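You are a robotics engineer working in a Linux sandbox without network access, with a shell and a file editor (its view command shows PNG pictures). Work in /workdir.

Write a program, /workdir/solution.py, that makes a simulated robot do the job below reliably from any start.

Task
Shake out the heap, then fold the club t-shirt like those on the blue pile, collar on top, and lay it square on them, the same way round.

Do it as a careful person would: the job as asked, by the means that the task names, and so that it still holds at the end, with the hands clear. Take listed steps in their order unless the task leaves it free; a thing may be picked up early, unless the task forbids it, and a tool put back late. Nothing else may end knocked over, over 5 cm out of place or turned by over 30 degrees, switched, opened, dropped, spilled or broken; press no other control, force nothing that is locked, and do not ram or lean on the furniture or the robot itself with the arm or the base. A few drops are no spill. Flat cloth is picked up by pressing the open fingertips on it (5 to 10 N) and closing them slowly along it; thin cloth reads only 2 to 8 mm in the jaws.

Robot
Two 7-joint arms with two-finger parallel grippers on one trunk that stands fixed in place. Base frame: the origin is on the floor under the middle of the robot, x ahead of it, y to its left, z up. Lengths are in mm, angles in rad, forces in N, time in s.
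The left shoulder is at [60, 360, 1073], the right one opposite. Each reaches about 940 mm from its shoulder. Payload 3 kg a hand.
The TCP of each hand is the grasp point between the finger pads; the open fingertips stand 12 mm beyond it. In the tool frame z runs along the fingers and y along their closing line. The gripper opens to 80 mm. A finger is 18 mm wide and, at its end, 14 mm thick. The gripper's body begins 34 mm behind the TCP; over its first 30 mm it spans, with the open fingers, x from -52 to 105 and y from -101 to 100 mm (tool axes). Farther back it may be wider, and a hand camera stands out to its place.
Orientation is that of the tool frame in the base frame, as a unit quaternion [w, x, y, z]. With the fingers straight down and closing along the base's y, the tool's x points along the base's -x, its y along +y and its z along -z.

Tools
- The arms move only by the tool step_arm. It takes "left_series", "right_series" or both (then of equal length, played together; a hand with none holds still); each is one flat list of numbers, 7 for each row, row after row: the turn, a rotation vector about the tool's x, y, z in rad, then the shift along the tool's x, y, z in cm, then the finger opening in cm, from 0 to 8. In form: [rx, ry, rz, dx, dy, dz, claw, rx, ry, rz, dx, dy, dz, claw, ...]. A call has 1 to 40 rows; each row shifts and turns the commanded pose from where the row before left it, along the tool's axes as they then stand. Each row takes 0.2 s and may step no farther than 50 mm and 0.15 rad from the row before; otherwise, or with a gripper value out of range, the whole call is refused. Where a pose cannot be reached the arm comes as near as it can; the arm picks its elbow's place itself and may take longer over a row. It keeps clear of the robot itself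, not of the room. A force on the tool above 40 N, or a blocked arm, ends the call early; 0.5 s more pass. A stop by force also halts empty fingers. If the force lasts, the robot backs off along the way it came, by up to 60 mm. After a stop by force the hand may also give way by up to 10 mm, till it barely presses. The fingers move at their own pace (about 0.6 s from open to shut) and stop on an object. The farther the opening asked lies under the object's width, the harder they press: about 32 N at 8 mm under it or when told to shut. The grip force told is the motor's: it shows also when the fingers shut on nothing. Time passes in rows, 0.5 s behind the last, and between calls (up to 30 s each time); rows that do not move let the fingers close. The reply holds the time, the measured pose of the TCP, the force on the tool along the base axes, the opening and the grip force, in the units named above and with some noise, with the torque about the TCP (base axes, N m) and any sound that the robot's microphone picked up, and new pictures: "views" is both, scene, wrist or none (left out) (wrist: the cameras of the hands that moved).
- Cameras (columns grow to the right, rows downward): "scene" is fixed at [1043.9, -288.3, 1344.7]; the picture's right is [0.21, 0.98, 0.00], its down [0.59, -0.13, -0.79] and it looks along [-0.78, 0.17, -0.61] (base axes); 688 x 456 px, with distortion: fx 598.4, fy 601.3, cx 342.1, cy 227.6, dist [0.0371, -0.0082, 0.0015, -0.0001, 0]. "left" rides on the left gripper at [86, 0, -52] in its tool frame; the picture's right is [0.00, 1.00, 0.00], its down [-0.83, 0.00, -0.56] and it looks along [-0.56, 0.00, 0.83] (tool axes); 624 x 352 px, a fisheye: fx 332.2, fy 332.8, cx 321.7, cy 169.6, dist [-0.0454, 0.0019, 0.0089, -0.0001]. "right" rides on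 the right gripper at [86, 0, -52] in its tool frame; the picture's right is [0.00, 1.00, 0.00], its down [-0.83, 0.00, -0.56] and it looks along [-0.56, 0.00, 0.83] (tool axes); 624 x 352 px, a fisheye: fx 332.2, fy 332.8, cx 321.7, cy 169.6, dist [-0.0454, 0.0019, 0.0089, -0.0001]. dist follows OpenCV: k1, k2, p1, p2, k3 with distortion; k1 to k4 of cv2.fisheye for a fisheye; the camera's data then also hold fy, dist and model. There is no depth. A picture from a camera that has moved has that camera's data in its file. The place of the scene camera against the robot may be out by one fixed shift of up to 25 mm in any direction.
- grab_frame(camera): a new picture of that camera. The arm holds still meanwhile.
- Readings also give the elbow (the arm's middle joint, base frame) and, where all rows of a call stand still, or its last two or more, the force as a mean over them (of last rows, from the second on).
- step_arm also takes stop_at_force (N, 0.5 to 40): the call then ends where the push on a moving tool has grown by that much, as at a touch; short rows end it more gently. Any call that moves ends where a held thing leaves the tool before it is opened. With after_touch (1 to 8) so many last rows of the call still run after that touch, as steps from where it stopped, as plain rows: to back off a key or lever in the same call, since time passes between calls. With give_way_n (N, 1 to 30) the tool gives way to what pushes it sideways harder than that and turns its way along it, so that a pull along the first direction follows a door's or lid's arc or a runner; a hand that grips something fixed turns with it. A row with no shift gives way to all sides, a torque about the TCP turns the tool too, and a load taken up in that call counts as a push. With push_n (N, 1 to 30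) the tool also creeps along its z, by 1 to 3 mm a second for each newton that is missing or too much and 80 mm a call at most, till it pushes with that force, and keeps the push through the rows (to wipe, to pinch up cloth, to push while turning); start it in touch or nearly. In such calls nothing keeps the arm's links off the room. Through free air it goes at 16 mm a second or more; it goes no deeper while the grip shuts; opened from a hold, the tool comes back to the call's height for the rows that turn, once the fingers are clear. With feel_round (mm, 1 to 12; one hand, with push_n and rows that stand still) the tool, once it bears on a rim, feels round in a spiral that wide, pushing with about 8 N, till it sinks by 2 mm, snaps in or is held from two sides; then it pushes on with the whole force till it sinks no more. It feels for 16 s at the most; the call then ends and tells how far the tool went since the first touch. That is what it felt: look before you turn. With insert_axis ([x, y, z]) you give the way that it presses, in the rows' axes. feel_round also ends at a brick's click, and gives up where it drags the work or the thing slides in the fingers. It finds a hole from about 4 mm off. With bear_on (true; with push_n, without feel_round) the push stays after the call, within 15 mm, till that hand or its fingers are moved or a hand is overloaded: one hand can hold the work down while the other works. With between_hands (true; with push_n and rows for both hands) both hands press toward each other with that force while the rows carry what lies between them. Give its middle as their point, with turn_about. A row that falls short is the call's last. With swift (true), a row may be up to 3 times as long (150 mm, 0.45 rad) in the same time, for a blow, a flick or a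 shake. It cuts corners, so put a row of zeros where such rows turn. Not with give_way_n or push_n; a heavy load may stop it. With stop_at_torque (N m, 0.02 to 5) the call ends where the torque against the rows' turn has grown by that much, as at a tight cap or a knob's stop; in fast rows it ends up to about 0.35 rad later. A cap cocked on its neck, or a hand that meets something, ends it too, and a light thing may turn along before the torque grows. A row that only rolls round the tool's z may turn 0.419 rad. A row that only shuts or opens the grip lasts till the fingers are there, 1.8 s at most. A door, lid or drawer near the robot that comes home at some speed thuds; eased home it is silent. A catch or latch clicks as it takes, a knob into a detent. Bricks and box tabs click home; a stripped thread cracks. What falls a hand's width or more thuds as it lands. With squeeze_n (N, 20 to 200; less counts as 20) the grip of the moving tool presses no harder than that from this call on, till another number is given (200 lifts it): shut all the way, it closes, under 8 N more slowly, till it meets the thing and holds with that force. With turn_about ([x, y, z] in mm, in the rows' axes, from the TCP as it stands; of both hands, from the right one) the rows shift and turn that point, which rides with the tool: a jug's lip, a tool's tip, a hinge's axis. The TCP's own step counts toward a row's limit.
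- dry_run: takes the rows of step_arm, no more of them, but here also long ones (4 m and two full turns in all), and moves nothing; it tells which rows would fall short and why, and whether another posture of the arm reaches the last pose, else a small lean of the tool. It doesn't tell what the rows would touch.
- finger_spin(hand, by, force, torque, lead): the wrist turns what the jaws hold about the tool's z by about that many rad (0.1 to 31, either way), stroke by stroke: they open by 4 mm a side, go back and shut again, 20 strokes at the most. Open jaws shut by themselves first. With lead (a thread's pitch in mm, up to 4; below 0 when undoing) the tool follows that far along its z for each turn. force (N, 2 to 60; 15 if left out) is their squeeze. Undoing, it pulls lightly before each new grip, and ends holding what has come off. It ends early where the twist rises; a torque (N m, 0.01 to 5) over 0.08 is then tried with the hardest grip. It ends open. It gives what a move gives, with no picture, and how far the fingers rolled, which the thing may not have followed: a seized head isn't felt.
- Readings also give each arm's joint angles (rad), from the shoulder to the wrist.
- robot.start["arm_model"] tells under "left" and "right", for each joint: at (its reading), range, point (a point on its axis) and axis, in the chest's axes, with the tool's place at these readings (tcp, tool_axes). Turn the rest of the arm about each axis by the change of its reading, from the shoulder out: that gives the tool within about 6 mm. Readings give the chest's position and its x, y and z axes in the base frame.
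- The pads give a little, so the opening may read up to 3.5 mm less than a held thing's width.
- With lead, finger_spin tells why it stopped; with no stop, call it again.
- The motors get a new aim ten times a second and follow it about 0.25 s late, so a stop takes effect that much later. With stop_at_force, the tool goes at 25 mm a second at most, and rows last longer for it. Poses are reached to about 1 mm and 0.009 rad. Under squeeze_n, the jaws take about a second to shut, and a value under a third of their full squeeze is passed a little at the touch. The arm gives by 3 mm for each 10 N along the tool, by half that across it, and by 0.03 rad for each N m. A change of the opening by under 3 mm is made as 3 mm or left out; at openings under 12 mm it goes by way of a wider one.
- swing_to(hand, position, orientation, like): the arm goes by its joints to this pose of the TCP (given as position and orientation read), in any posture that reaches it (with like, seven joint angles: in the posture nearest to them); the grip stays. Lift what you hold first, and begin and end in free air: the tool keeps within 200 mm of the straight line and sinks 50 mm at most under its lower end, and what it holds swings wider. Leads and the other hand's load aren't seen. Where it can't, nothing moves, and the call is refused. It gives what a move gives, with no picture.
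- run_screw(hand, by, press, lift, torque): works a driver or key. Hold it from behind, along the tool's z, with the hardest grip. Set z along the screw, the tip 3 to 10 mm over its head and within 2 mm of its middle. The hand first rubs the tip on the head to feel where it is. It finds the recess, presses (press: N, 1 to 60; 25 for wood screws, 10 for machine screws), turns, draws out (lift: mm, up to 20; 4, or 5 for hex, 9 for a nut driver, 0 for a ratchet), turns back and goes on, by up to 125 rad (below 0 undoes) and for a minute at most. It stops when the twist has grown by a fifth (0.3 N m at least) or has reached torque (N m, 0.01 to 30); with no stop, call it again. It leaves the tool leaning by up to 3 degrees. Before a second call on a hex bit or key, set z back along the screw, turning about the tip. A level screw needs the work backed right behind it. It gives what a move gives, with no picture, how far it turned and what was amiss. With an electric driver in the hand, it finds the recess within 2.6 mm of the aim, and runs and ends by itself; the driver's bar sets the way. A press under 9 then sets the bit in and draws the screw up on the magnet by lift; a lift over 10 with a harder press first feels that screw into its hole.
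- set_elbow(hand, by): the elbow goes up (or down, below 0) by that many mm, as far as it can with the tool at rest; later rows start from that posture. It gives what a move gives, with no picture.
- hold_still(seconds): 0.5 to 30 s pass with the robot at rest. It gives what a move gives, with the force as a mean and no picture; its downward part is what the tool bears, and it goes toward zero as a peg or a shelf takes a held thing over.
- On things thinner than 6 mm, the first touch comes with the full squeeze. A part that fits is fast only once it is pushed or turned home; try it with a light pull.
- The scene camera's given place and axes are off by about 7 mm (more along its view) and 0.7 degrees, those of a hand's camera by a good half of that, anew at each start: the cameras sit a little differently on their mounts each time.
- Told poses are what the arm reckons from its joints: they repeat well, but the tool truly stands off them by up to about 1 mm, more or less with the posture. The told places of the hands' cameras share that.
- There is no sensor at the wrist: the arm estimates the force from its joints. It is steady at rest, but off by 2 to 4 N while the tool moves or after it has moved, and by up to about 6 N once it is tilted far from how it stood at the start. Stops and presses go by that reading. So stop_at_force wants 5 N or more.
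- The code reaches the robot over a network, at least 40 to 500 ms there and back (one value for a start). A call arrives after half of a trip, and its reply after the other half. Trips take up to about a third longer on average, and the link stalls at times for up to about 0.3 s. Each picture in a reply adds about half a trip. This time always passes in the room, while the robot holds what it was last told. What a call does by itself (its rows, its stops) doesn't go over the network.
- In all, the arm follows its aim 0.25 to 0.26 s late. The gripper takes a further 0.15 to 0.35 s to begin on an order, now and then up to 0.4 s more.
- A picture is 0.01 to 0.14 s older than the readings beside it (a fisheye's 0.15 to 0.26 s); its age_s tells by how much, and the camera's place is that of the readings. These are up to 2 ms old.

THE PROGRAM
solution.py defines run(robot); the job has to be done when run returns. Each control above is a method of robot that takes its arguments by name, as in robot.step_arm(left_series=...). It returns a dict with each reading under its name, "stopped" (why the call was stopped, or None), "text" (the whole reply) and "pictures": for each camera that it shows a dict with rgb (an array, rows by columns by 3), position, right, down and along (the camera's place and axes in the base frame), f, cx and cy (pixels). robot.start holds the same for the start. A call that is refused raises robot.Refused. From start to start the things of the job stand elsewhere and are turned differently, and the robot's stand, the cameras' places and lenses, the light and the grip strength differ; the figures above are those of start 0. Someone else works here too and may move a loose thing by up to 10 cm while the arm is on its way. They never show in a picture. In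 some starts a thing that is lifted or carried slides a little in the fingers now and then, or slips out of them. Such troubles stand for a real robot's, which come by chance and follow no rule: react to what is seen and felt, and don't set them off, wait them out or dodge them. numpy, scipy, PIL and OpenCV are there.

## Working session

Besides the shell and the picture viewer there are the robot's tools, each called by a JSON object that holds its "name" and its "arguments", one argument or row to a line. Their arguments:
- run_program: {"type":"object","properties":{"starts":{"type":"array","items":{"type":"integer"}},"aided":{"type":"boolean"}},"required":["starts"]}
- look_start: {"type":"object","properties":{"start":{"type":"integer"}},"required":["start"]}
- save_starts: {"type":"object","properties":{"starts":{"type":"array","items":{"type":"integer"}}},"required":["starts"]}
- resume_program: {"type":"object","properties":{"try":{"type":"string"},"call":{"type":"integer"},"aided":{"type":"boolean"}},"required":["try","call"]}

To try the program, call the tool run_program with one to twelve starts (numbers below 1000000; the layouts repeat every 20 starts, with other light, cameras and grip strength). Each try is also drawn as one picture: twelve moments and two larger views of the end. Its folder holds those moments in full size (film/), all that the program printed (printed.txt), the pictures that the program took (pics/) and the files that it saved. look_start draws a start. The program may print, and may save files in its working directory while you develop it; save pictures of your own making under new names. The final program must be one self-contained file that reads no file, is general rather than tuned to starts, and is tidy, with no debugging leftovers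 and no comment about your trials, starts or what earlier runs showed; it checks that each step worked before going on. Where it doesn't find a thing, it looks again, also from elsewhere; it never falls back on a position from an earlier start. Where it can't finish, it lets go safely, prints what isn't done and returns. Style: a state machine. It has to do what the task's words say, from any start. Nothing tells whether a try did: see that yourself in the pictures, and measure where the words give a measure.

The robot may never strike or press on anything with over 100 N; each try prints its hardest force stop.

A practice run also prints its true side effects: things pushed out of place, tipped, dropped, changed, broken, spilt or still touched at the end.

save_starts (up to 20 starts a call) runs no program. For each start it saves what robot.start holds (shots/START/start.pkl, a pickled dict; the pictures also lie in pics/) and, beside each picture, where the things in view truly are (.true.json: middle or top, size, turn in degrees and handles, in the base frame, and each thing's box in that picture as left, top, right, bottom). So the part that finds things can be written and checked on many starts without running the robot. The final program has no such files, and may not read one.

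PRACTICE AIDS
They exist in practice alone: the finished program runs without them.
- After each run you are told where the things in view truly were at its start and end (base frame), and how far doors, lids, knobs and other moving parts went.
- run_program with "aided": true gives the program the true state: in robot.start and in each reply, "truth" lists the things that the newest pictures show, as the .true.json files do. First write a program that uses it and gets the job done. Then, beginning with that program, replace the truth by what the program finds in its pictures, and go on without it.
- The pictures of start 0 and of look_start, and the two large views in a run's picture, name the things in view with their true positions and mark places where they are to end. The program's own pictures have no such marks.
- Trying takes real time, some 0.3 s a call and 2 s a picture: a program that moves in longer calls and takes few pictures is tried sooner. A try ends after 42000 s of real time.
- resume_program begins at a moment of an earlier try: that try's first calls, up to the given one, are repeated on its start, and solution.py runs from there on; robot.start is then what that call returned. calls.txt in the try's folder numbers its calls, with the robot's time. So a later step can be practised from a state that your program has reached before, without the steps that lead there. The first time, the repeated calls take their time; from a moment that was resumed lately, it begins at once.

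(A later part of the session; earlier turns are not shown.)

```bash
cd /workdir; sed -n 430,850p core.py
```

```text
                continue
            plane = paint(to_table(board, rectangle(V(*FOLDED_SIZE) - 30))) & view.yellow
            if self.board is not None:
                board[2] = wrap(board[2], self.board[2], 180)
            elif plane.any() and to_local(board, GRID[plane].mean(0))[0] > 0:
                board[2] = wrap(board[2] + 180)
            self.board, self.pile_cameras = board, cameras
            return
        raise Stuck('the pile was not found')

    def see_shirt(self):
        """Finds the shirt on the table, looking from several places if need be."""
        self.shirt = None
        for shift in ((0, 0), (110, -120), (-60, 160)):
            targets = {'left': V(640, 70) + shift, 'right': V(640, -260) + shift}
            view = PlanView(self.look(targets), TABLE + 5)
            board = paint(to_table(self.board, rectangle(V(*BOARD_SIZE) + 16)))
            shadow = paint(to_table(self.board + (0, 50, 0), rectangle(V(*BOARD_SIZE) + 16)))
            parts = blobs(cv2.morphologyEx((view.blue & ~board & ~shadow).astype(np.uint8),
                                           cv2.MORPH_CLOSE, np.ones((3, 3))))
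            if parts and area(parts[0]) > 6000:
                self.shirt = Shirt(parts[0], view)
                return self.shirt
        return None

    # ---- sliding the pile

    def push(self, way, length, swing):
        a = self.arms
        depth = BOARD_SIZE[0 if way == 0 else 1] / 2
        offset = -np.clip(16000 * np.radians(swing) / length, -65, 65)
        tilt = -35 if self.placed else -26

        def finger(share, back, z=BOARD_TOP + 2, **options):
            pose = slid(self.board, way, length * share, swing * share) + (0, 0, way)
            yaw = wrap(pose[2] - 180, -60) if way != -90 else wrap(pose[2] - 180, 90)
            a.to('left', at(to_table(pose, (-depth - 5 - back, offset)), z), yaw, tool(yaw, tilt), **options)

        a.gap['left'] = 80.
        finger(0, 25, TABLE + 170)
        finger(0, 25)
        for share in np.linspace(0, 1, int(length / 33) + 2):
            finger(share, 9)
        finger(1, 30)
        finger(1, 30, TABLE + 190)
        end = slid(self.board, way, length, swing)
        if a.play():
            self.board = end
        else:
            a.to('left', a.pos('left') + (0, 0, 170), R=a.pose['left'][1])

    def slide_pile(self, goal, slack, least_y):
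        for _ in range(6):
            push = next_push(self.board, V(*goal), V(*slack), least_y)
            if push is None:
                break
            self.push(*push)
            self.see_pile()
        return np.abs(self.board - goal)

    # ---- handling cloth

    def pinch(self, spots, swing=0., floor=TABLE, opening=44., yaws=None):
        """Pinches up the cloth at {hand: (tip, way into the cloth)}. The hands are turned so
        that they can later turn by swing."""
        a, poses = self.arms, {}
        yaws = dict(yaws or {})
        for h, (tip, inward) in spots.items():
            p = at(tip + 20 * inward, floor + 12)
            radial = heading(p - SHOULDER[h])
            if not in_reach(h, p - 12 * at(towards(radial), 0), DOWN):
                yaws[h] = radial
            yaws.setdefault(h, wrap(heading(inward), radial - 25 - swing / 2, 180))
            R = lean(h, p, yaws[h])
            poses[h] = at(p, floor - 12 * R[2, 2] + 9 * abs(R[2, 0])), R
            a.gap[h] = opening
        tools = {h: R for h, (p, R) in poses.items()}
        for rise, rows in ((70, 1), (12, 1), (0, 2)):
            a.move({h: p + (0, 0, rise) for h, (p, R) in poses.items()}, yaws, tools, rows=rows)
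        a.grip(spots, opening / 2, 0.)
        a.move({h: p + (0, 0, 22) for h, (p, R) in poses.items()}, tools=tools)
        self.carry(spots)

    def carry(self, hands, **options):
        """Plays the rows and makes sure that the cloth is still held."""
        ran = self.arms.play(**options)
        if not all(self.arms.holds(h) for h in hands):
            raise Lost('the cloth is not in the fingers')
        if not ran and 'stop_at_force' not in options:
            raise Lost('a hand was stopped')

    def shake(self, hands):
        a = self.arms
        for h in hands:
            p, R = a.pose[h]
            for swing in (-1, -1.3, -0.3, 0.6, 0, -1, -1.3, -0.6, 0):
                a.row(h, p + V(70 * swing, 0, -25 * abs(swing)), R)
        self.carry(hands, swift=True)

    def let_go(self, hands, gap=40.):
        a = self.arms
        a.grip(hands, gap)
        a.move({h: a.pos(h) + (0, 0, 95) for h in hands}, tools={h: a.pose[h][1] for h in hands})

    def hang_and_trail(self, length):
        """The right hand lifts what it holds, shakes it and trails it out to the right."""
        a = self.arms
        a.to('right', a.pos('right') + (0, 0, 140))
        a.to('right', (630, 80, TABLE + length + 70), 40)
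        self.carry(['right'])
        self.shake(['right'])
        a.to('right', (610, length - 270, TABLE + length - 30), step=35)
        a.to('right', (610, -270, TABLE + 75), 0, step=42)
        a.to('right', (610, -340, TABLE + 35), step=35)
        self.let_go(['right'])

    def lift_pair(self, spots, span, middle, height, lead=0.):
        """Pinches two corners and holds them up across the robot's front, span apart."""
        a = self.arms
        line = spots['left'][0] - spots['right'][0]
        swing = wrap(heading(V(-lead, span)) - heading(line))
        self.pinch(spots, swing)
        self.swing_pair(V(620, middle, TABLE + height), swing, min(span, norm(a.pos('left') - a.pos('right'))))

    def swing_pair(self, goal, swing, span):
        """Carries both hands to either side of goal, turning them together by swing."""
        a = self.arms
        a.move({h: a.pos(h) + (0, 0, 90) for h in HANDS})
        start, line, yaws = (a.pos('left') + a.pos('right')) / 2, a.pos('left') - a.pos('right'), dict(a.yaw)
        for share in np.linspace(0, 1, 2 + int(abs(swing) / 35))[1:]:
            half = at(towards(heading(line) + share * swing), 0) * (norm(line) + share * (span - norm(line))) / 2
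            centre = start + share * (goal - start)
            a.move({h: centre + SIDE[h] * half for h in HANDS}, {h: yaws[h] + share * swing for h in HANDS})
        self.carry(HANDS)

    def tauten(self, most):
        """Draws the hands apart until the cloth pulls or they are most apart."""
        a = self.arms
        line = a.pos('left') - a.pos('right')
        if norm(line) < most - 10:
            a.move({h: a.pos(h) + SIDE[h] * unit(line) * (most - norm(line)) / 2 for h in HANDS}, step=15)
            self.carry(HANDS, stop_at_force=5)
            if a.reply['stopped']:
                a.move({h: a.pos(h) - SIDE[h] * unit(line) * 8 for h in HANDS})
                self.carry(HANDS)

    def fold_over(self, ends, step=30.):
        """Carries the held edge over in an arch to {hand: place}, and lets go."""
        a = self.arms
        starts = {h: a.pos(h) for h in ends}
        for share, rise in ((0.12, 0.17), (0.4, 0.40), (0.62, 0.40), (0.85, 0.2), (1, 0)):
            a.move({h: at(starts[h][:2] + share * (end - starts[h][:2]),
                          TABLE + max(32, 14 + rise * norm(end - starts[h][:2]))) for h, end in ends.items()},
                   step=step)
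        self.carry(ends)
        self.let_go(list(ends), 30.)

    def lay_out(self, ys, flaps, depth):
        """Trails the hanging shirt onto the table towards the robot. flaps tells for each hand
        how much cloth, up to the near fold, is then turned over."""
        a = self.arms
        least = min(flaps.values())
        self.shake(HANDS)
        a.move({h: (905 - 0.5 * (flaps[h] - least), ys[h], TABLE + depth + flaps[h] - least) for h in HANDS}, step=35)
        a.move({h: (NEAR_FOLD_X + 45 - flaps[h] + least, ys[h], TABLE + 95) for h in HANDS}, step=38)
        a.move({h: (NEAR_FOLD_X - flaps[h] + 8, ys[h], TABLE + 32) for h in HANDS}, step=30)
        if least > 0:
            self.fold_over({h: V(NEAR_FOLD_X + flaps[h] - 8, ys[h]) for h in HANDS})
        else:
            a.move({h: a.pos(h) - (0, 14 * SIDE[h], 0) for h in HANDS})
            self.let_go(HANDS)

    # ---- states

    def find_pile(self):
        self.rest('right')
        self.see_pile()
        self.home = self.board.copy()
        return self.clear_table

    def clear_table(self):
        if self.slide_pile((610, 525, 0), (35, 25, 22), 0)[1] > 60:
            raise Stuck('the pile could not be slid aside')
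        return self.shake_out

    def shake_out(self):
        """Takes the heap by its top, shakes it and trails it out."""
        a = self.arms
        self.lifts += 1
        if self.lifts > 9:
            raise Stuck('the shirt could not be shaken out')
        shirt = self.see_shirt()
        if shirt is None:
            raise Stuck('the shirt was not found')
        middle = shirt.points[np.argmin(norm(shirt.points - shirt.points.mean(0)))]
        self.rest('left')
        for height in (92, 55, 14):
            a.gap['right'] = 50.
            a.to('right', at(middle, TABLE + height + 75), 0)
            a.to('right', at(middle, TABLE + height))
            a.grip(['right'], 0.)
            a.to('right', at(middle, TABLE + height + 40))
            a.play()
            if a.holds('right'):
                self.hang_and_trail(430)
                return self.hang_from_tip
        return self.shake_out

    def hang_from_tip(self):
        """Hangs the shirt from the corner that hung lowest, and trails it out again."""
        self.lifts += 1
        shirt = self.shirt if self.fresh else self.see_shirt()
        if shirt is None or self.lifts > 9:
            return self.shake_out
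        self.rest('left')
        self.pinch({'right': corner(shirt.mask, V(0, 1))})
        self.hang_and_trail(560)
        return self.stretch_ends

    def stretch_ends(self):
        """Stretches the shirt between its two ends, a hem corner and the opposite sleeve."""
        shirt = self.see_shirt()
        if shirt is None:
            return self.shake_out
        spots = {h: corner(shirt.mask, V(0, SIDE[h])) for h in HANDS}
        if norm(spots['left'][0] - spots['right'][0]) < 380:
            self.fresh = True
            return self.hang_from_tip
        self.lift_pair(spots, 560, -30, 440)
        self.tauten(550)
        self.lay_out({h: self.arms.pos(h)[1] for h in HANDS}, dict(left=0, right=0), 370)
        return self.spread

    def spread(self):
        """Lays the shirt out by two neighbouring corners until it lies flat and face down."""
        shirt = self.see_shirt()
        self.lays += 1
        if shirt is None:
            return self.shake_out
        if self.lays > 16:
            raise Stuck('the shirt could not be laid flat')
        score, pose, far = self.identify(shirt)
        if far and not shirt.face_up and self.lies_ready(shirt, pose, far):
            self.shirt_pose, self.far = pose, far
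            return self.fold_far_side
        if score > 0.74:
            self.lay_by_side(shirt, pose, far)
            return self.spread
        spots = self.neighbours(shirt)
        if spots is None:
            self.fresh = True
            return self.hang_from_tip
        self.lift_pair(spots, 400, -40, 560)
        self.tauten(350)
        self.lay_out({h: self.arms.pos(h)[1] for h in HANDS}, dict(left=60, right=60), 450)
        return self.spread

    def identify(self, shirt):
        """How well and in which pose the outline fits; and, if the shirt lies crosswise with
        its near side folded in, which side (1 or -1) is the open one."""
        fits = [(*shirt.match(OPEN_HALF, OPEN_HALF, range(start, start + 90, 10)), 0) for start in (-45, 45, 135, 225)]
        fits += [(*shirt.match(OPEN_HALF, FOLDED_HALF, range(-120, -59, 10)), 1),
                 (*shirt.match(FOLDED_HALF, OPEN_HALF, range(60, 121, 10)), -1)]
        return max(fits, key=lambda fit: fit[0])

    def lies_ready(self, shirt, pose, far):
        side = np.linspace((15, HEM[1]), (230, HEM[1]), 8)
        hem = np.linspace((0, HEM[1] - 15), (0, -HEM_FOLD + 35), 8)
        top = np.array([SEAM, (442, FOLD), NECK, NECK * (1, -1), (449, 15 - FOLD)])
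        fold = np.linspace((200, -FOLD), (415, -FOLD), 8)
        tail = np.linspace((40, -HEM_FOLD), (200, -FOLD), 6)
        self.errors = [shirt.misfit(pose, part * (1, far)) for part in (side, hem, top, fold, tail)]
        return all(np.array(self.errors) < (14, 20, 15, 13, 20))

    def side_corners(self, shirt, pose, side):
        return [corner(shirt.mask, to_table(pose, way) - pose[:2], to_table(pose, place * (1, side)))
                for place, way in ((HEM, (-1, side)), (SLEEVE, (0.9, side)))]

    def lay_by_side(self, shirt, pose, far):
        """Lifts the shirt by a hem corner and the sleeve above it, lays it crosswise and
        folds the held side in."""
        options = []
        for side in [far] if far else (1, -1):
            pair = self.side_corners(shirt, pose, side)
            for hem_hand, spots in (('left', dict(zip(HANDS, pair))), ('right', dict(zip(HANDS, pair[::-1])))):
                swing = abs(wrap(heading(spots['left'][0] - spots['right'][0]) - 90))
                stretch = max(norm(spots[h][0] - SHOULDER[h][:2]) for h in HANDS)
                flips = side == SIDE[hem_hand]
                cost = max(swing - 85, 0) + max(stretch - 830, 0) + 25 * (flips != shirt.face_up)
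                options.append((cost - 0.1 * (pair[0][0][0] + pair[1][0][0]) / 2, hem_hand, spots))
        _, hem_hand, spots = min(options, key=lambda option: option[0])
        held = {h: np.abs(to_local(pose, tip + 20 * inward)) for h, (tip, inward) in spots.items()}
        flaps = {h: max(30, held[h][1] - (HEM_FOLD if h == hem_hand else FOLD)) for h in HANDS}
        span = abs(held['left'][0] - held['right'][0])
        left_y = 125 if hem_hand == 'left' else 50
        lead = flaps['left'] - flaps['right']
        self.lift_pair(spots, np.hypot(span, lead), left_y - span / 2, 600, lead)
        self.lay_out(dict(left=left_y, right=left_y - span), flaps, 410)

    def neighbours(self, shirt):
        """Two corners that lie about a side's length apart, as far from the robot as may be."""
        hull = cv2.convexHull(shirt.points.astype(np.float32))
        polygon = cv2.approxPolyDP(hull, 14, True)[:, 0].astype(float)
        middle, best = shirt.points.mean(0), (np.inf, None)
        tips = []
        for before, p, after in zip(np.roll(polygon, 1, 0), polygon, np.roll(polygon, -1, 0)):
            tips.append((corner(shirt.mask, unit(p - before) + unit(p - after), p), unit(p - before) @ unit(p - after)))
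        for (left, sharp_left) in tips:
            for (right, sharp_right) in tips:
                line = left[0] - right[0]
                if line[1] <= 0 or not 240 < norm(line) < 430:
                    continue
                beyond = (shirt.points - left[0]) @ towards(heading(line) - 90)
                cost = (min(beyond.max(), -beyond.min()) + 0.5 * abs(norm(line) - 350)
                        - 0.5 * (left[0][0] + right[0][0]) - 40 * (sharp_left + sharp_right))
                if cost < best[0]:
                    best = cost, dict(left=left, right=right)
        return best[1] if area(shirt.mask) > 40000 else None

    def fold_far_side(self):
        pose, far = self.shirt_pose, self.far
        pair = self.side_corners(self.shirt, pose, far)
        spots = dict(zip(HANDS, pair if far == 1 else pair[::-1]))
        self.pinch(spots)
        ends = {}
        for h in HANDS:
            u, v = to_local(pose, self.arms.pos(h)[:2])
            line = np.interp(u, (0, 232), (HEM_FOLD, FOLD))
            ends[h] = to_table(pose, (u, far * (2 * line - abs(v) + 8)))
        self.fold_over(ends)
        self.tucks = 0
        return self.check_strip

    def check_strip(self):
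        shirt = self.see_shirt()
        if shirt is None:
            return self.shake_out
        score, pose = shirt.match(FOLDED_HALF, FOLDED_HALF, self.shirt_pose[2] + V(-8, 0, 8))
        self.shirt_pose = pose
        local = to_local(pose, shirt.points)
        self.errors = [score, local[:, 1].min(), local[:, 1].max(), local[:, 0].min(), local[:, 0].max()]
        return self.bring_pile

    def bring_pile(self):
        self.rest('right')
        self.see_pile()
        self.slide_pile((600, 365, -30), (25, 15, 10), 350)
        return self.lay_on_pile

    def lay_on_pile(self):
        """Lifts the strip by its shoulders and doubles it onto the pile, hem first."""
        a = self.arms
        pile = fit_outline(rectangle(FOLDED_SIZE), PlanView(self.pile_cameras, PILE_TOP - 4).blue
                           & paint(to_table(self.board, rectangle(BOARD_SIZE))), [self.board[2]])
        self.pile = pile
        pose, half = self.shirt_pose, FOLD - 16
        inward = -towards(pose[2])
        spots = {h: corner(self.shirt.mask & (np.abs(to_local(pose, GRID)[..., 1] + SIDE[h] * half) < 5), -inward)[0]
                 for h in HANDS}
        swing = wrap(pile[2] + 180 - pose[2])
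        yaw = wrap(pose[2] + 90, -40 - swing / 2, 180)
        self.pinch({h: (spots[h], inward) for h in HANDS}, yaws=dict(left=yaw, right=yaw))
        grasp = np.mean([to_local(pose, a.pos(h)[:2])[0] for h in HANDS])
        self.swing_pair(at(to_table(pile, (40, -130)), PILE_TOP + grasp + 50), swing, 2 * half)

        def path(along, height, **options):
            a.move({h: at(to_table(pile, (along, SIDE[h] * half)), PILE_TOP + height) for h in HANDS}, **options)

        path(112, grasp + 40, step=20)
        for h in HANDS:
            a.wait(h, 4)
        path(112, grasp + 5, step=20)
        path(-125, 232, step=22)
        path(-20, 150, step=25)
        path(FOLDED_SIZE[0] / 2 - (NECK[0] - grasp), 36, step=25)
        self.carry(HANDS)
        self.let_go(HANDS, 30.)
        self.placed = True
        return self.check_result

    def check_result(self):
        self.rest('right')
        self.see_pile()
        return self.return_pile

    def return_pile(self):
        self.slide_pile(self.home, (16, 16, 8), self.home[1] - 60)
        return None

    def recover(self):
        a = self.arms
        held = [h for h in HANDS if a.holds(h)]
        a.rows = {h: [] for h in HANDS}
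        self.let_go(HANDS)
        a.play()
        return self.spread

    def run(self, state=None):
        state = state or self.find_pile
        self.fresh = False
        while state:
            fresh = self.fresh
            try:
                state = state()
            except Lost as trouble:
                print(trouble)
                state = self.recover
            except Stuck as trouble:
                print('Not done:', trouble)
                state = None
            self.fresh = self.fresh and not fresh


def run(robot):
    Job(robot).run()
```

```bash
cd /workdir; cat sim/fake.py; cat sim/kin.py; cat sim/run.py; cat tools/tail.py tools/build.sh tools/two.sh
```

```text
"""Stand-in for the simulated robot, on my own cloth model."""
import numpy as np, cv2, pickle, json, os, sys, collections
sys.path.insert(0,'/workdir/tools')
from scipy.spatial.transform import Rotation as Rot
from cloth import *; from kin import *; from geo import project
HANDS=('left','right'); BL=0.012
CAM_P=np.array([86.,0,-52]); CAM_R=np.array([[0,1,0],[-.8273,0,-.5617],[-.5617,0,.8273]]).T
def Rz(a): return rodr(np.array([0,0,1.]),a)
def texture(P):
    top=P['neck'][1]; T=np.zeros((2,560,700,3),np.uint8); T[:]=(50,92,146); px=lambda L:np.int32([(350+a,top-b) for a,b in L]); f=T[0]
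    for L in([(-75,142),(0,135),(75,142),(75,156),(0,163),(-75,156)],[(-4,120),(4,120),(7,140),(4,190),(-4,190),(-7,140)],[(-28,188),(0,182),(28,188),(28,197),(-28,197)]): cv2.fillPoly(f,[px(L)],(215,170,65))
    t=np.zeros((30,230),np.uint8); cv2.putText(t,'HARBOUR FLYERS',(2,24),0,.85,255,3); t=cv2.resize(t,(180,28))[::-1]; f[int(top)-238:int(top)-210,260:440][t>100]=(205,205,205)
    for k,d in((0,P['fd']),(1,P['bd'])): cv2.ellipse(T[k],(350,int(top)),(int(P['neck'][0]+11),int(d+11)),0,180,360,(42,76,120),10)
    return T
def boxmesh(c,R,hf,step=25):
    V=[];T=[];n0=0
    for a in range(3):
        b,d=(a+1)%3,(a+2)%3; nb,nd=int(2*hf[b]/step)+2,int(2*hf[d]/step)+2
        for sg in(-1,1):
            G=np.zeros((nb,nd,3)); G[...,a]=sg*hf[a]; G[...,b]=np.linspace(-hf[b],hf[b],nb)[:,None]; G[...,d]=np.linspace(-hf[d],hf[d],nd)
            I=np.arange(nb*nd).reshape(nb,nd)+n0; n0+=nb*nd; V.append(G.reshape(-1,3))
            T+=[np.c_[I[:-1,:-1].ravel(),I[1:,:-1].ravel(),I[1:,1:].ravel()],np.c_[I[:-1,:-1].ravel(),I[1:,1:].ravel(),I[:-1,1:].ravel()]]
    return np.concatenate(V)@R.T+c,np.concatenate(T)
class Hand: pass
class Refused(Exception): pass
class Fake:
    Refused=Refused
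    def __init__(s,start=0,seed=0,out=None,cloth=None,slip=0.,**kw):
        s.rng=np.random.default_rng(seed*100+start); s.c=cloth or Cloth(**kw); s.out=out; s.t=0.; s.calls=0; s.film=[]; s.warn=collections.OrderedDict(); s.slip=slip; s.awake_t=0; s.snap=[]
        d=s.d=pickle.load(open(f'/workdir/shots/{start%20}/start.pkl','rb')); s.tex=texture(s.c.pat); s.rays={}; s.calm=0; s.lat=s.rng.uniform(.05,.5); s.slide={}
        B=[t for c in('left','scene') for t in json.load(open(f'/workdir/shots/{start%20}/pics/000_{c}.true.json'))['things'] if t['name']=='folded club t-shirt' and t['centre'][2]>780][0]
        s.board=np.array([B['centre'][0]-2.5,B['centre'][1]+.5,np.radians(B['yaw']+89)]); s.home=s.board.copy(); s.H={}; s.gain=s.rng.uniform(.75,1.2)*s.rng.uniform(.93,1.07,3)
        for h in HANDS:
            a=s.H[h]=Hand(); a.q=np.array(d[h+'_joint angles']); a.p,a.R=np.array(d[h+'_position']),np.diag([-1.,1,-1]); a.cmd=(a.p.copy(),a.R.copy()); a.aim=a.cmd
            a.hist=collections.deque([(a.p,a.R)]*31,31); a.gap=a.gcmd=80.; a.gh=collections.deque([80.]*42,42); a.held=None; a.F=np.zeros(3); a.press=0; a.bias=np.zeros(3); a.stack=0
            a.ce=(s.rng.normal(0,2.2,3),Rot.from_rotvec(s.rng.normal(0,.004,3)).as_matrix())
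        if out: os.makedirs(out,exist_ok=True)
    def heap(s,seed,at=(630,-210)):
        c=s.c; f=f'/workdir/sim/heaps/{len(c.UV)}_{seed}.npy'; r=np.random.default_rng(seed); c.set_boxes([TABLE]); A=c.A
        if not os.path.exists(f):
            c.flat(np.array([800,100]),r.uniform(0,360),r.random()<.6); g=np.linalg.norm(c.UV-c.UV[r.integers(len(c.UV))]*[.7,.7]-[0,70],axis=1)<14; A.W[g]=0
            for i in range(200): A.KV[g,:3]=[0,0,.35*(i<130)]; c.block()
            while c.X[g,2].min()>860: A.KV[g,:3]=[.1*np.cos(i/15),.1*np.sin(i/15),-.3]; i+=1; c.block()
            A.W[:]=1
            for i in range(130): c.block()
            os.makedirs(os.path.dirname(f),exist_ok=True); np.save(f,c.X)
        X=np.load(f); m=np.r_[X[:,:2].mean(0),0]; c.set((X-m)@Rz(s.rng.uniform(0,6.28)).T+np.r_[at,0]); s.begin()
    def begin(s): s.start=s.reply(('scene','left','right')); s.start['arm_model']=s.d['arm_model']
    def pile_boxes(s):
        R=Rz(s.board[2]); c=s.board[:2]
        return [(np.r_[c,747.5],R,np.array([150,130,7.5])),(np.r_[c,775],R,np.array([120,102,20.]))]
    def hand_boxes(s,a):
        g=a.gap/2+7
        return [(a.p+a.R@c,a.R,np.array(hf,float)) for c,hf in(([0,g,-11],[9,7,23]),([0,-g,-11],[9,7,23]),([0,0,-67],[30,100,33]),([68,0,-58],[36,22,22]),([0,0,-190],[45,45,90]))]
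    def support(s,P):
        l=(P[:,:2]-s.board[:2])@Rz(s.board[2])[:2,:2]; z=np.where((P[:,0]>430)&(P[:,0]<1200)&(P[:,1]>-520)&(P[:,1]<730),740.,0)
        z=np.where((np.abs(l)<[144,124]).all(1),755,z); return np.where((np.abs(l)<[120,102]).all(1),795,z)
    def say(s,k,v=''):
        if k not in s.warn: s.warn[k]=f't={s.t:.1f} {v}'; print('   !!',k,s.warn[k])
    def tick(s):
        c=s.c; A=c.A; X=c.X; B=[TABLE,FLOOR]; near=False; b0=s.board.copy()
        for h,a in s.H.items():
            a.hist.append(a.aim); a.gh.append(a.gcmd); old=s.hand_boxes(a); Hs=list(a.hist)[:21:4]
            p=np.mean([x[0] for x in Hs],0); U,_,Vt=np.linalg.svd(sum(x[1] for x in Hs)); R=U@Vt; g=a.gap/2+7; a.F=np.zeros(3); a.press=0
            if p[2]<900:
                tips=p+np.array([[x,y,12] for y in(g,-g) for x in(-9,9)])@R.T; sup=s.support(tips); mid=tips.reshape(2,2,3).mean(1)
                for k in range(2):
                    if a.held is None: a.stack=min(20,1.2*np.sum((np.linalg.norm(X[:,:2]-mid[k,:2],axis=1)<22)&(X[:,2]<mid[k,2]+30))/6.)
                    sup[2*k:2*k+2]+=a.stack if a.held is None else 1
                pen=(sup-tips[:,2]).max(); a.press=pen
                if pen>0: p=p+[0,0,pen]; a.F[2]=pen/.3
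                if pen>12: s.say('pressed hard '+h,pen)
                body=p+np.array([[x,y,-34] for x in(-52,30) for y in(-100,0,100)]+[[105,-25,-34],[105,25,-34],[112,0,-70]])@R.T
                if (s.support(body)>body[:,2]).any(): s.say('hand body hits '+h,np.round(p))
                for t in tips:
                    if t[2]<754:
                        Rb=Rz(s.board[2])[:2,:2]; l=(t[:2]-s.board[:2])@Rb; q=np.array([150,130])-np.abs(l)
                        if q.min()>0:
                            k=np.argmin(q); n=-np.sign(l[k])*Rb[:,k]; r=t[:2]-s.board[:2]; d=n*q[k]; key=(h,round(float((t-p)@R[:,1])),round(float((t-p)@R[:,0])))
                            if key in s.slide and s.slide[key][0]>s.t-.02: tg=Rb[:,1-k]; d=d+tg*np.clip(l[1-k]-s.slide[key][1][1-k],-.6*q[k],.6*q[k])
                            J=np.array([-r[1],r[0]]); f=np.linalg.solve(np.eye(2)+np.outer(J,J)/110**2,d); s.board+=np.r_[f,J@f/110**2]
                            s.slide[key]=(s.t,(t[:2]-s.board[:2])@Rz(s.board[2])[:2,:2])
            a.p,a.R=p,R; g0=a.gap; want=a.gh[0]; L=(X-p)@R
            if want<g0-.01 and a.held is None and a.gcmd<12 and g0>14:
                flat=a.press>-4 and p[2]<900; S=(np.abs(L[:,0])<12)&(np.abs(L[:,1])<g0/2+(11 if flat else 1))&(L[:,2]>-34)&(L[:,2]<(40 if flat else 13))&(A.W>0)
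                if S.any(): a.held=np.where(S)[0]; a.L0=L[S]; a.g0=g0; a.flat=flat; A.W[S]=0; a.gmin=float(np.clip(S.sum()/(g0+20)*13,2,25)); a.grip=a.L0; a.opening=False
            floor=a.gmin if a.held is not None else 0; a.gap=max(g0+np.clip(want-g0,-1.6,1.6),floor)
            if a.held is not None:
                if a.gap>g0+.01 and a.gap>a.gmin+5 or s.slip and a.gap<=floor and s.rng.random()<s.slip*BL:
                    if a.gap<=g0: print('   (slipped)',h,s.t)
                    A.W[a.held]=1; a.held=None; a.free_t=s.t
                else:
                    T=a.L0.copy(); k=min(1,(a.gap+5)/(a.g0+5)); f=a.g0/2+2; y=np.abs(T[:,1])
                    if a.flat:
                        k=max(k,.25); ridge=np.maximum(f-y,0)*np.sqrt(1-k*k); T[:,1]=np.sign(T[:,1])*(np.minimum(y,f)*k+np.maximum(y-f,0)); T[:,2]-=ridge
                    else: T[:,1]*=max(k,.3)
                    A.KV[a.held,:3]=(p+T@R.T-X[a.held])/12
                    m=np.isin(c.E,a.held); k=m[:,0]!=m[:,1]; e=c.E[k]; sg=np.where(m[k,0],1,-1)[:,None]; d=(X[e[:,1]]-X[e[:,0]])*sg; l=np.linalg.norm(d,axis=1)
                    a.F+=((np.maximum(l-c.EL[k],0)/l)[:,None]*d).sum(0)*.3; near=True
            if ((np.abs(L[:,0])<120)&(np.abs(L[:,1])<120)&(L[:,2]<40)).any():
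                near=True
                for k,(o,n) in enumerate(zip(old,s.hand_boxes(a))):
                    if k>=2 or a.held is None and (p[2]>=900 or a.press<-25): B.append((o[0],n[1],n[2]+2,n[0]-o[0],.5))
        mv=np.r_[s.board[:2]-b0[:2],0]; B+=[(c0-mv,R,hf+1.1,mv,.7) for c0,R,hf in s.pile_boxes()]
        s.calm=0 if near or np.abs(mv).max()>0 and (np.linalg.norm(X[:,:2]-s.board[:2],axis=1)<200).any() else s.calm+1
        if s.calm<60: c.set_boxes(B); c.block(); s.awake_t+=BL
        else: A.V[:]=0
        s.t+=BL
        if s.out and int(s.t/1.5)>=len(s.film): s.film.append(s.overview())
    def wait(s,t):
        for i in range(int(round(t/BL))): s.tick()
    def plan(s,kw):
        out={}
        for h in HANDS:
            if kw.get(h+'_series') is not None:
                p,R=s.H[h].cmd; q=s.H[h].q; out[h]=[]; rows=np.array(kw[h+'_series'],float).reshape(-1,7); k=3 if kw.get('swift') else 1
                if not 0<len(rows)<=40: raise Refused('rows')
                for r in rows:
                    if not kw.get('dry') and(np.linalg.norm(r[3:6])>5*k+1e-6 or np.linalg.norm(r[:3])>.15*k+1e-6 or not 0<=r[6]<=8): raise Refused(f'row too long {r}')
                    p=p+R@r[3:6]*10; R=R@Rot.from_rotvec(r[:3]).as_matrix(); q0=q; q,ep,er=ARMS[h].ik(q,p,R); got=(p,R) if ep<2 and er<.02 else ARMS[h].fk(q)[:2]
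                    out[h].append((got,r[6]*10,q,(p,R),ep,er,np.abs(q-q0).max(),np.linalg.norm(r[3:6])*10))
        if len({len(v) for v in out.values()})!=1: raise Refused('lengths')
        return out
    def step_arm(s,**kw):
        P=s.plan(kw); s.wait(s.lat/2); stop=None; F0={h:s.H[h].F.copy() for h in P}; n=len(next(iter(P.values()))); sf=kw.get('stop_at_force'); off={h:np.zeros(3) for h in P}
        if kw.get('push_n'):
            for i in range(250):
                for h in P:
                    a=s.H[h]; d=np.clip((kw['push_n']-a.F[2])*.03,-.2,.2)*a.R[:,2]; off[h]+=d; a.aim=(a.aim[0]+d,a.aim[1])
                s.tick()
                if all(abs(s.H[h].F[2]-kw['push_n'])<2 for h in P): break
        for k in range(n):
            m=int(max([17]+[P[h][k][6]/2.2/BL for h in P]+[P[h][k][7]/25/BL for h in P if sf])); A0={h:s.H[h].aim for h in P}; rv={}
            for h in P:
                got,g,q,cmd,ep,er,_,l=P[h][k]; a=s.H[h]; a.q=q; a.cmd=(got[0]+off[h],got[1]); rv[h]=Rot.from_matrix(A0[h][1].T@got[1]).as_rotvec()
                if l<.3 and abs(g-a.gcmd)>3 and np.abs(rv[h]).max()<.004: m=max(m,int((.5+abs(g-a.gap)/133)/BL))
                a.gcmd=g
                if ep>4 or er>.04: s.say(f'short {h} call {s.calls+1}',f'row {k} by {ep:.0f} mm {er:.2f} rad at {np.round(cmd[0])} q {np.round(q,2)}')
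            cl=clearance(s.H['left'].q,s.H['right'].q)
            if cl<15: s.say(f'arms close call {s.calls+1}',f'row {k} {cl:.0f}')
            for h in P:
                b=ARMS[h].balls(s.H[h].q)
                if (b[:,1]-b[:,3]).min()<-560 or (b[:,1]+b[:,3]).max()>760: s.say(f'shelf {h} call {s.calls+1}',f'row {k}')
            for j in range(1,m+1):
                for h in P: s.H[h].aim=(A0[h][0]+(P[h][k][0][0]+off[h]-A0[h][0])*j/m,A0[h][1]@rodr(rv[h]/(np.linalg.norm(rv[h])+1e-12),np.linalg.norm(rv[h])*j/m))
                s.tick()
                for h in P:
                    f=np.linalg.norm(s.H[h].F-F0[h])
                    if sf and f>sf: stop=f'stopped in row {k+1} ({h} hand): the force on the tool changed by as much as was asked'
                    if np.linalg.norm(s.H[h].F)>40: stop=f'stopped in row {k+1} ({h} hand): the force on the tool passed its limit'; s.say('force stop',h)
                if stop: break
            if stop:
                for h in P: a=s.H[h]; a.aim=a.cmd=(a.p.copy(),a.R.copy())
                break
        s.wait(.5); v=kw.get('views'); r=s.reply((['scene'] if v in('scene','both') else [])+(list(P) if v in('wrist','both') else [])); r['stopped']=stop; return r
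    def dry_run(s,**kw):
        P=s.plan(dict(kw,dry=True)); return {'text':str({h:[k for k,r in enumerate(v) if r[4]>3] for h,v in P.items()})}
    def grab_frame(s,camera): s.wait(s.lat/2); return s.reply([camera])
    def hold_still(s,seconds): s.wait(seconds+s.lat/2); return s.reply([])
    def reply(s,cams):
        r={'stopped':None,'text':'','t':round(s.t,1),'pictures':{}}; s.calls+=s.t>0
        for h,a in s.H.items():
            q=Rot.from_matrix(a.R).as_quat(); r.update({h+'_position':np.round(a.p+s.rng.normal(0,.3,3),1).tolist(),h+'_orientation':np.round(q[[3,0,1,2]],3).tolist(),h+'_contact_force':np.round(a.F+s.rng.normal(0,1.5,3),1).tolist(),h+'_finger_gap':round(a.gap,1),h+'_grip_force':30. if a.gcmd<a.gap-1 or a.gcmd==0 else 0.,h+'_joint angles':np.round(a.q,3).tolist()})
        for k in cams:
            cam=dict(s.d['pictures'][k]); true=dict(cam)
            if k!='scene':
                a=s.H[k]
                for D,p,R in((cam,a.p+a.R@CAM_P,a.R@CAM_R),(true,a.p+a.R@(CAM_P+a.ce[0]),a.R@CAM_R@a.ce[1])): D.update(position=p,right=R[:,0],down=R[:,1],along=R[:,2])
            cam['rgb']=s.render(true,k); r['pictures'][k]=cam
            if s.out: cv2.imwrite(f'{s.out}/{s.calls:03d}_{k}.png',cam['rgb'][...,::-1]); json.dump({a:(b.tolist() if isinstance(b,np.ndarray) else b) for a,b in cam.items() if a!='rgb'},open(f'{s.out}/{s.calls:03d}_{k}.json','w'))
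        X=s.c.X; K=s.c.key; f=lambda v:np.round(v).tolist()
        r['truth']=[{'name':'club t-shirt','centre':f(X.mean(0)),'top_z':f(X[:,2].max()),'own_corners':[f(X[K[k]]) for k in('hem-','hem+','tip+','tip-')],'neck':f((X[K['neck+']]+X[K['neck-']])/2)},{'name':'shirt board','centre':f(np.r_[s.board[:2],747]),'yaw':float(np.degrees(s.board[2])-90)}]
        s.snap.append(X.astype(np.float32))
        if s.t>0: s.wait(s.lat/2*(1+len(cams)))
        return r
    def render(s,cam,name,size=None):
        ht,wd=size or cam['rgb'].shape[:2]; c=s.c; A=c.A; X=c.X; V=[X]; T=[c.T]; col=[np.zeros((len(c.T),3))]; n=len(X); eye=np.asarray(cam['position']); pb=s.pile_boxes()
        M=[(pb[0],(95,103,108)),((pb[1][0],pb[1][1],pb[1][2]),(-1,0,0))]
        for h,a in s.H.items():
            hb=s.hand_boxes(a); M+=[(b,(70,68,70)) for b in hb[:2]]+[((a.p+a.R@[0,sg*(a.gap/2+20),-28],a.R,np.array([9,12,12.])),(190,190,195)) for sg in(-1,1)]
            if h!=name:
                M+=[(b,(205,203,205)) for b in hb[2:]]; P=ARMS[h].fk(a.q)[2]
                for u,v in((P[0],P[2]),(P[3],P[4]),(P[4],P[6])):
                    z=(v-u)/np.linalg.norm(v-u); x=np.cross(z,[.1,.2,.97]); x/=np.linalg.norm(x); M.append((((u+v)/2,np.c_[x,np.cross(z,x),z],np.array([48,48,np.linalg.norm(v-u)/2+45])),(215,213,215)))
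        for b,k in M: v,t=boxmesh(*b); V.append(v); T.append(t+n); n+=len(v); col.append(np.tile(k,(len(t),1)))
        V,T,col=map(np.concatenate,(V,T,col)); A.RP[:n,:2]=project(cam,V); A.RP[:n,2]=np.linalg.norm(V-eye,axis=1); A.RT3[:T.size]=T.ravel(); Z=A.ZB[:ht*wd]; Z[:]=[0,0,1e9,-1]; c.raster(len(T),wd,ht)
        if name not in s.rays:
            u,v=np.meshgrid((np.arange(wd)-cam['cx'])/cam['f'],(np.arange(ht)-cam['cy'])/cam['fy']); r=np.hypot(u,v)+1e-9; k=cam['dist']; th=r.copy()
            for i in range(6): th=r/(1+k[0]*th**2+k[1]*th**4+(k[2]*th**6+k[3]*th**8 if cam['model']=='fisheye' else 0))
            if cam['model']!='fisheye': th=np.arctan(th)
            s.rays[name]=np.stack([u/r*np.sin(th),v/r*np.sin(th),np.cos(th)],-1).reshape(-1,3)
        D=s.rays[name]@np.array([cam['right'],cam['down'],cam['along']]); d=(740-eye[2])/np.minimum(D[:,2],-1e-6); P=eye+D*d[:,None]; on=(P[:,0]>430)&(P[:,0]<1200)&(P[:,1]>-520)&(P[:,1]<730)
        im=np.where(on[:,None],[185.,142,100],np.where(D[:,2:]<-.4,[110.,55,25],[85,88,95])); k=np.where((Z[:,3]>=0)&((Z[:,2]<d)|~on))[0]; t=Z[k,3].astype(int); w=np.c_[1-Z[k,0]-Z[k,1],Z[k,:2]]
        N=np.cross(V[T[:,1]]-V[T[:,0]],V[T[:,2]]-V[T[:,0]]); N/=np.linalg.norm(N,axis=1)[:,None]+1e-9; n=N[t]; rgb=col[t].astype(float); cl=t<len(c.T); inside=(n*D[k]).sum(1)>0; n[inside]*=-1
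        uv=(c.UV[c.T[t[cl]]]*w[cl,:,None]).sum(1); rgb[cl]=s.tex[((c.TP[t[cl]]<0)|inside[cl]).astype(int),np.clip(uv[:,1],0,559).astype(int),(uv[:,0]+350).astype(int)]
        m=rgb[:,0]<0; l=((V[T[t[m]]]*w[m,:,None]).sum(1)-pb[1][0])@pb[1][1]; rgb[m]=s.tex[0,(l[:,0]+c.pat['neck'][1]-122).astype(int),(350-l[:,1]).astype(int)]
        im[k]=rgb*(.62+.4*np.clip(n@[-.3,.3,.9],-.5,1))[:,None]; dep=np.minimum(np.where(on,d,3000),Z[:,2]).reshape(ht,wd).astype(np.float32); dep=np.minimum(dep,3000)
        ao=1-.4*np.clip(cv2.GaussianBlur(np.clip(dep-cv2.erode(dep,np.ones((5,5)))-6,0,15),(0,0),1.5)/15,0,1); im=cv2.GaussianBlur((im.reshape(ht,wd,3)*ao[...,None]*s.gain).astype(np.float32),(0,0),.9)
        return np.clip(im+s.rng.normal(0,2.5,im.shape),0,255).astype(np.uint8)
    def overview(s):
        e=np.array([1500,0,1750.]); a=np.array([620,0,900.])-e; a/=np.linalg.norm(a); r=np.array([0,1.,0])
        im=s.render(dict(position=e,along=a,right=r,down=np.cross(a,r),f=330,fy=330,cx=160,cy=130,dist=[0]*5,model='radial'),'over',(260,320))[...,::-1].copy(); return im
    def score(s):
        X=s.c.X; l=(X[:,:2]-s.board[:2])@Rz(s.board[2])[:2,:2]; K=s.c.key; d=s.board-s.home
        return dict(t=round(s.t),awake=round(s.awake_t),lo=np.round(l.min(0)+[122,107.5]).tolist(),hi=np.round(l.max(0)-[122,107.5]).tolist(),z=np.round([X[:,2].min()-795,X[:,2].max()-795]).tolist(),neck=np.round((l[K['neck+']]+l[K['neck-']])/2).tolist(),board=np.round([d[0],d[1],np.degrees(d[2])]).tolist())
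    def save_film(s,path,cols=8,a=0,b=None,n=40):
        from mont import mont
        I=list(range(len(s.film)))[int(a/1.5):None if b is None else int(b/1.5)]; I=I[::(len(I)+n-1)//n]; mont([s.film[i] for i in I],path,cols,.75,[f'{i*1.5:.0f}' for i in I])
import numpy as np, pickle
from scipy.spatial.transform import Rotation as Rot
MODEL=pickle.load(open('/workdir/shots/0/start.pkl','rb'))['arm_model']; CHEST=np.array([0,0,1073.])
def rodr(a,t):
    K=np.array([[0,-a[2],a[1]],[a[2],0,-a[0]],[-a[1],a[0],0]]); return np.eye(3)+np.sin(t)*K+(1-np.cos(t))*K@K
class Arm:
    def __init__(s,h):
        m=MODEL[h]; s.at=np.array(m['at']); s.P=np.array(m['point'])+CHEST; s.ax=np.array(m['axis']); s.ax/=np.linalg.norm(s.ax,axis=1)[:,None]
        s.tcp=np.array(m['tcp'])+CHEST; s.R0=Rot.from_matrix(np.array(m['tool_axes']).T).as_matrix(); s.lo,s.hi=np.array(m['range']).T
    def fk(s,q):
        R=np.eye(3); t=np.zeros(3); P=np.empty((7,3)); A=np.empty((7,3))
        for i in range(7):
            P[i]=R@s.P[i]+t; A[i]=R@s.ax[i]; Q=rodr(A[i],q[i]-s.at[i]); R=Q@R; t=Q@(t-P[i])+P[i]
        return R@s.tcp+t,R@s.R0,P,A
    def ik(s,q,p,R,n=25):
        q=np.array(q,float)
        for it in range(n):
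            p0,R0,P,A=s.fk(q); e=np.r_[(p-p0)/300,Rot.from_matrix(R@R0.T).as_rotvec()]
            if np.abs(e).max()<5e-4 and it: break
            J=np.r_[np.cross(A,p0-P).T/300,A.T]; w=np.clip(np.minimum(q-s.lo,s.hi-q)/.25,.05,1); Jw=J*w
            Ji=w[:,None]*(Jw.T@np.linalg.inv(Jw@Jw.T+2e-3*np.eye(6))); g=np.zeros(7)
            if it==0: g[2]=-.08*q[2]; g+=.5*(np.maximum(s.lo+.3-q,0)-np.maximum(q-s.hi+.3,0))
            dq=Ji@e+g-Ji@(J@g); q=np.clip(q+dq*min(1,.3/np.abs(dq).max()),s.lo,s.hi); q[3]=max(q[3],.5)
        p0,R0,P,A=s.fk(q); return q,np.linalg.norm(p-p0),Rot.from_matrix(R@R0.T).magnitude()
    def balls(s,q):
        p,R,P,A=s.fk(q); B=[]
        for a,b,r in((P[0],P[2],65),(P[2],P[3],65),(P[3],P[4],60),(P[4],P[6]-R[:,2]*0,55),(p-R[:,2]*280,p-R[:,2]*120,50)):
            B+=[np.r_[a+(b-a)*u,r] for u in np.linspace(0,1,6)]
        B+=[np.r_[p+R@[0,y,-66],34] for y in(-68,-34,0,34,68)]+[np.r_[p+R@[80,0,-58],28],np.r_[p+R@[45,0,-66],30],np.r_[p+R@[0,0,-12],22]]
        return np.array(B)
ARMS={h:Arm(h) for h in('left','right')}
def clearance(ql,qr):
    a,b=ARMS['left'].balls(ql),ARMS['right'].balls(qr); return (np.linalg.norm(a[:,None,:3]-b[None,:,:3],axis=2)-a[:,3,None]-b[:,3]).min()
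import sys,time,importlib.util; sys.path.insert(0,'/workdir/sim')
from fake import *
def load(path):
    sp=importlib.util.spec_from_file_location('sol',path); m=importlib.util.module_from_spec(sp); sp.loader.exec_module(m); return m
CL=dict(h=16.,c=12.,seam=.6,comp=.12)
if __name__=='__main__':
    st=int(sys.argv[2]); seed=int(sys.argv[3]) if len(sys.argv)>3 else st; out=f'/workdir/fruns/{st}_{seed}'; os.system(f'rm -rf {out}')
    r=Fake(st,seed,out,**CL); r.heap(seed); t=time.time()
    try: load(sys.argv[1]).run(r)
    finally: print('real',round(time.time()-t),r.score()); r.save_film(out+'/film.png'); pickle.dump((r.snap,r.film),open(out+'/snap.pkl','wb'))


# ================================================================ practice only
import sys as _sys, time as _time
_T0 = _time.time()
_play = Arms.play
def _noisy_play(self, views=None, **options):
    want = {h: self.pose[h][0] for h in HANDS if self.rows[h]}; n = max(map(len, self.rows.values())); t = self.reply['t']
    ok = _play(self, views, **options); L = self.reply
    f = _sys._getframe(1); name = f.f_code.co_name if f.f_code.co_name != 'carry' else f.f_back.f_code.co_name
    if n: print(f" {name[:9]} n{n} {L['t']:.0f}+{L['t'] - t - n * .2:.1f}", *[f"{h[0]}{np.round(L[h + '_position']).astype(int).tolist()}e{norm(V(*L[h + '_position']) - want[h]):.0f} g{L[h + '_finger_gap']:.1f}".replace(', ', ',') for h in want], (L['stopped'] or '')[8:70])
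    return ok
Arms.play = _noisy_play
def _trace(name):
    f = getattr(Job, name)
    def g(self, *a):
        r = f(self, *a); L = self.arms.reply
        if name == 'identify': print('  fit', round(r[0], 2), np.round(r[1]), r[2], 'up' if a[0].face_up else 'down', 'area', int(area(a[0].mask) / 1000))
        elif name == 'lies_ready': print('  ready', r, np.round(self.errors))
        elif name == 'check_strip': print('  strip', np.round(self.errors, 2))
        elif name == 'see_pile': print('  board', np.round(self.board), [(t['centre'][:2], round(t['yaw'] + 90)) for t in L.get('truth') or [] if t['name'] == 'shirt board'])
        elif name == 'see_shirt':
            for t in L.get('truth') or []:
                if t['name'] == 'club t-shirt': print('  own', str(np.array(t['own_corners'] + [t['neck']], int).tolist()).replace(' ', ''), t.get('lies_open'))
        else: print('==', name, '->', r and r.__name__, f'r{_time.time() - _T0:.0f}')
        return r
    g.__name__ = name; setattr(Job, name, g)
for _n in 'identify lies_ready check_strip see_pile see_shirt clear_table shake_out hang_from_tip stretch_ends spread fold_far_side bring_pile lay_on_pile check_result return_pile'.split(): _trace(_n)
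#!/bin/bash
cd /workdir; cat core.py tools/tail.py > dev.py
#!/bin/bash
# two.sh prog s1 seed1 s2 seed2
cd /workdir; (python3 sim/run.py $1 $2 $3 > f1.txt 2>&1 & python3 sim/run.py $1 $4 $5 > f2.txt 2>&1; wait)
python3 -c "
import cv2,numpy as np
cv2.imwrite('view/a.png',np.concatenate([cv2.imread('fruns/$2_$3/film.png'),cv2.imread('fruns/$4_$5/film.png')]))"
```

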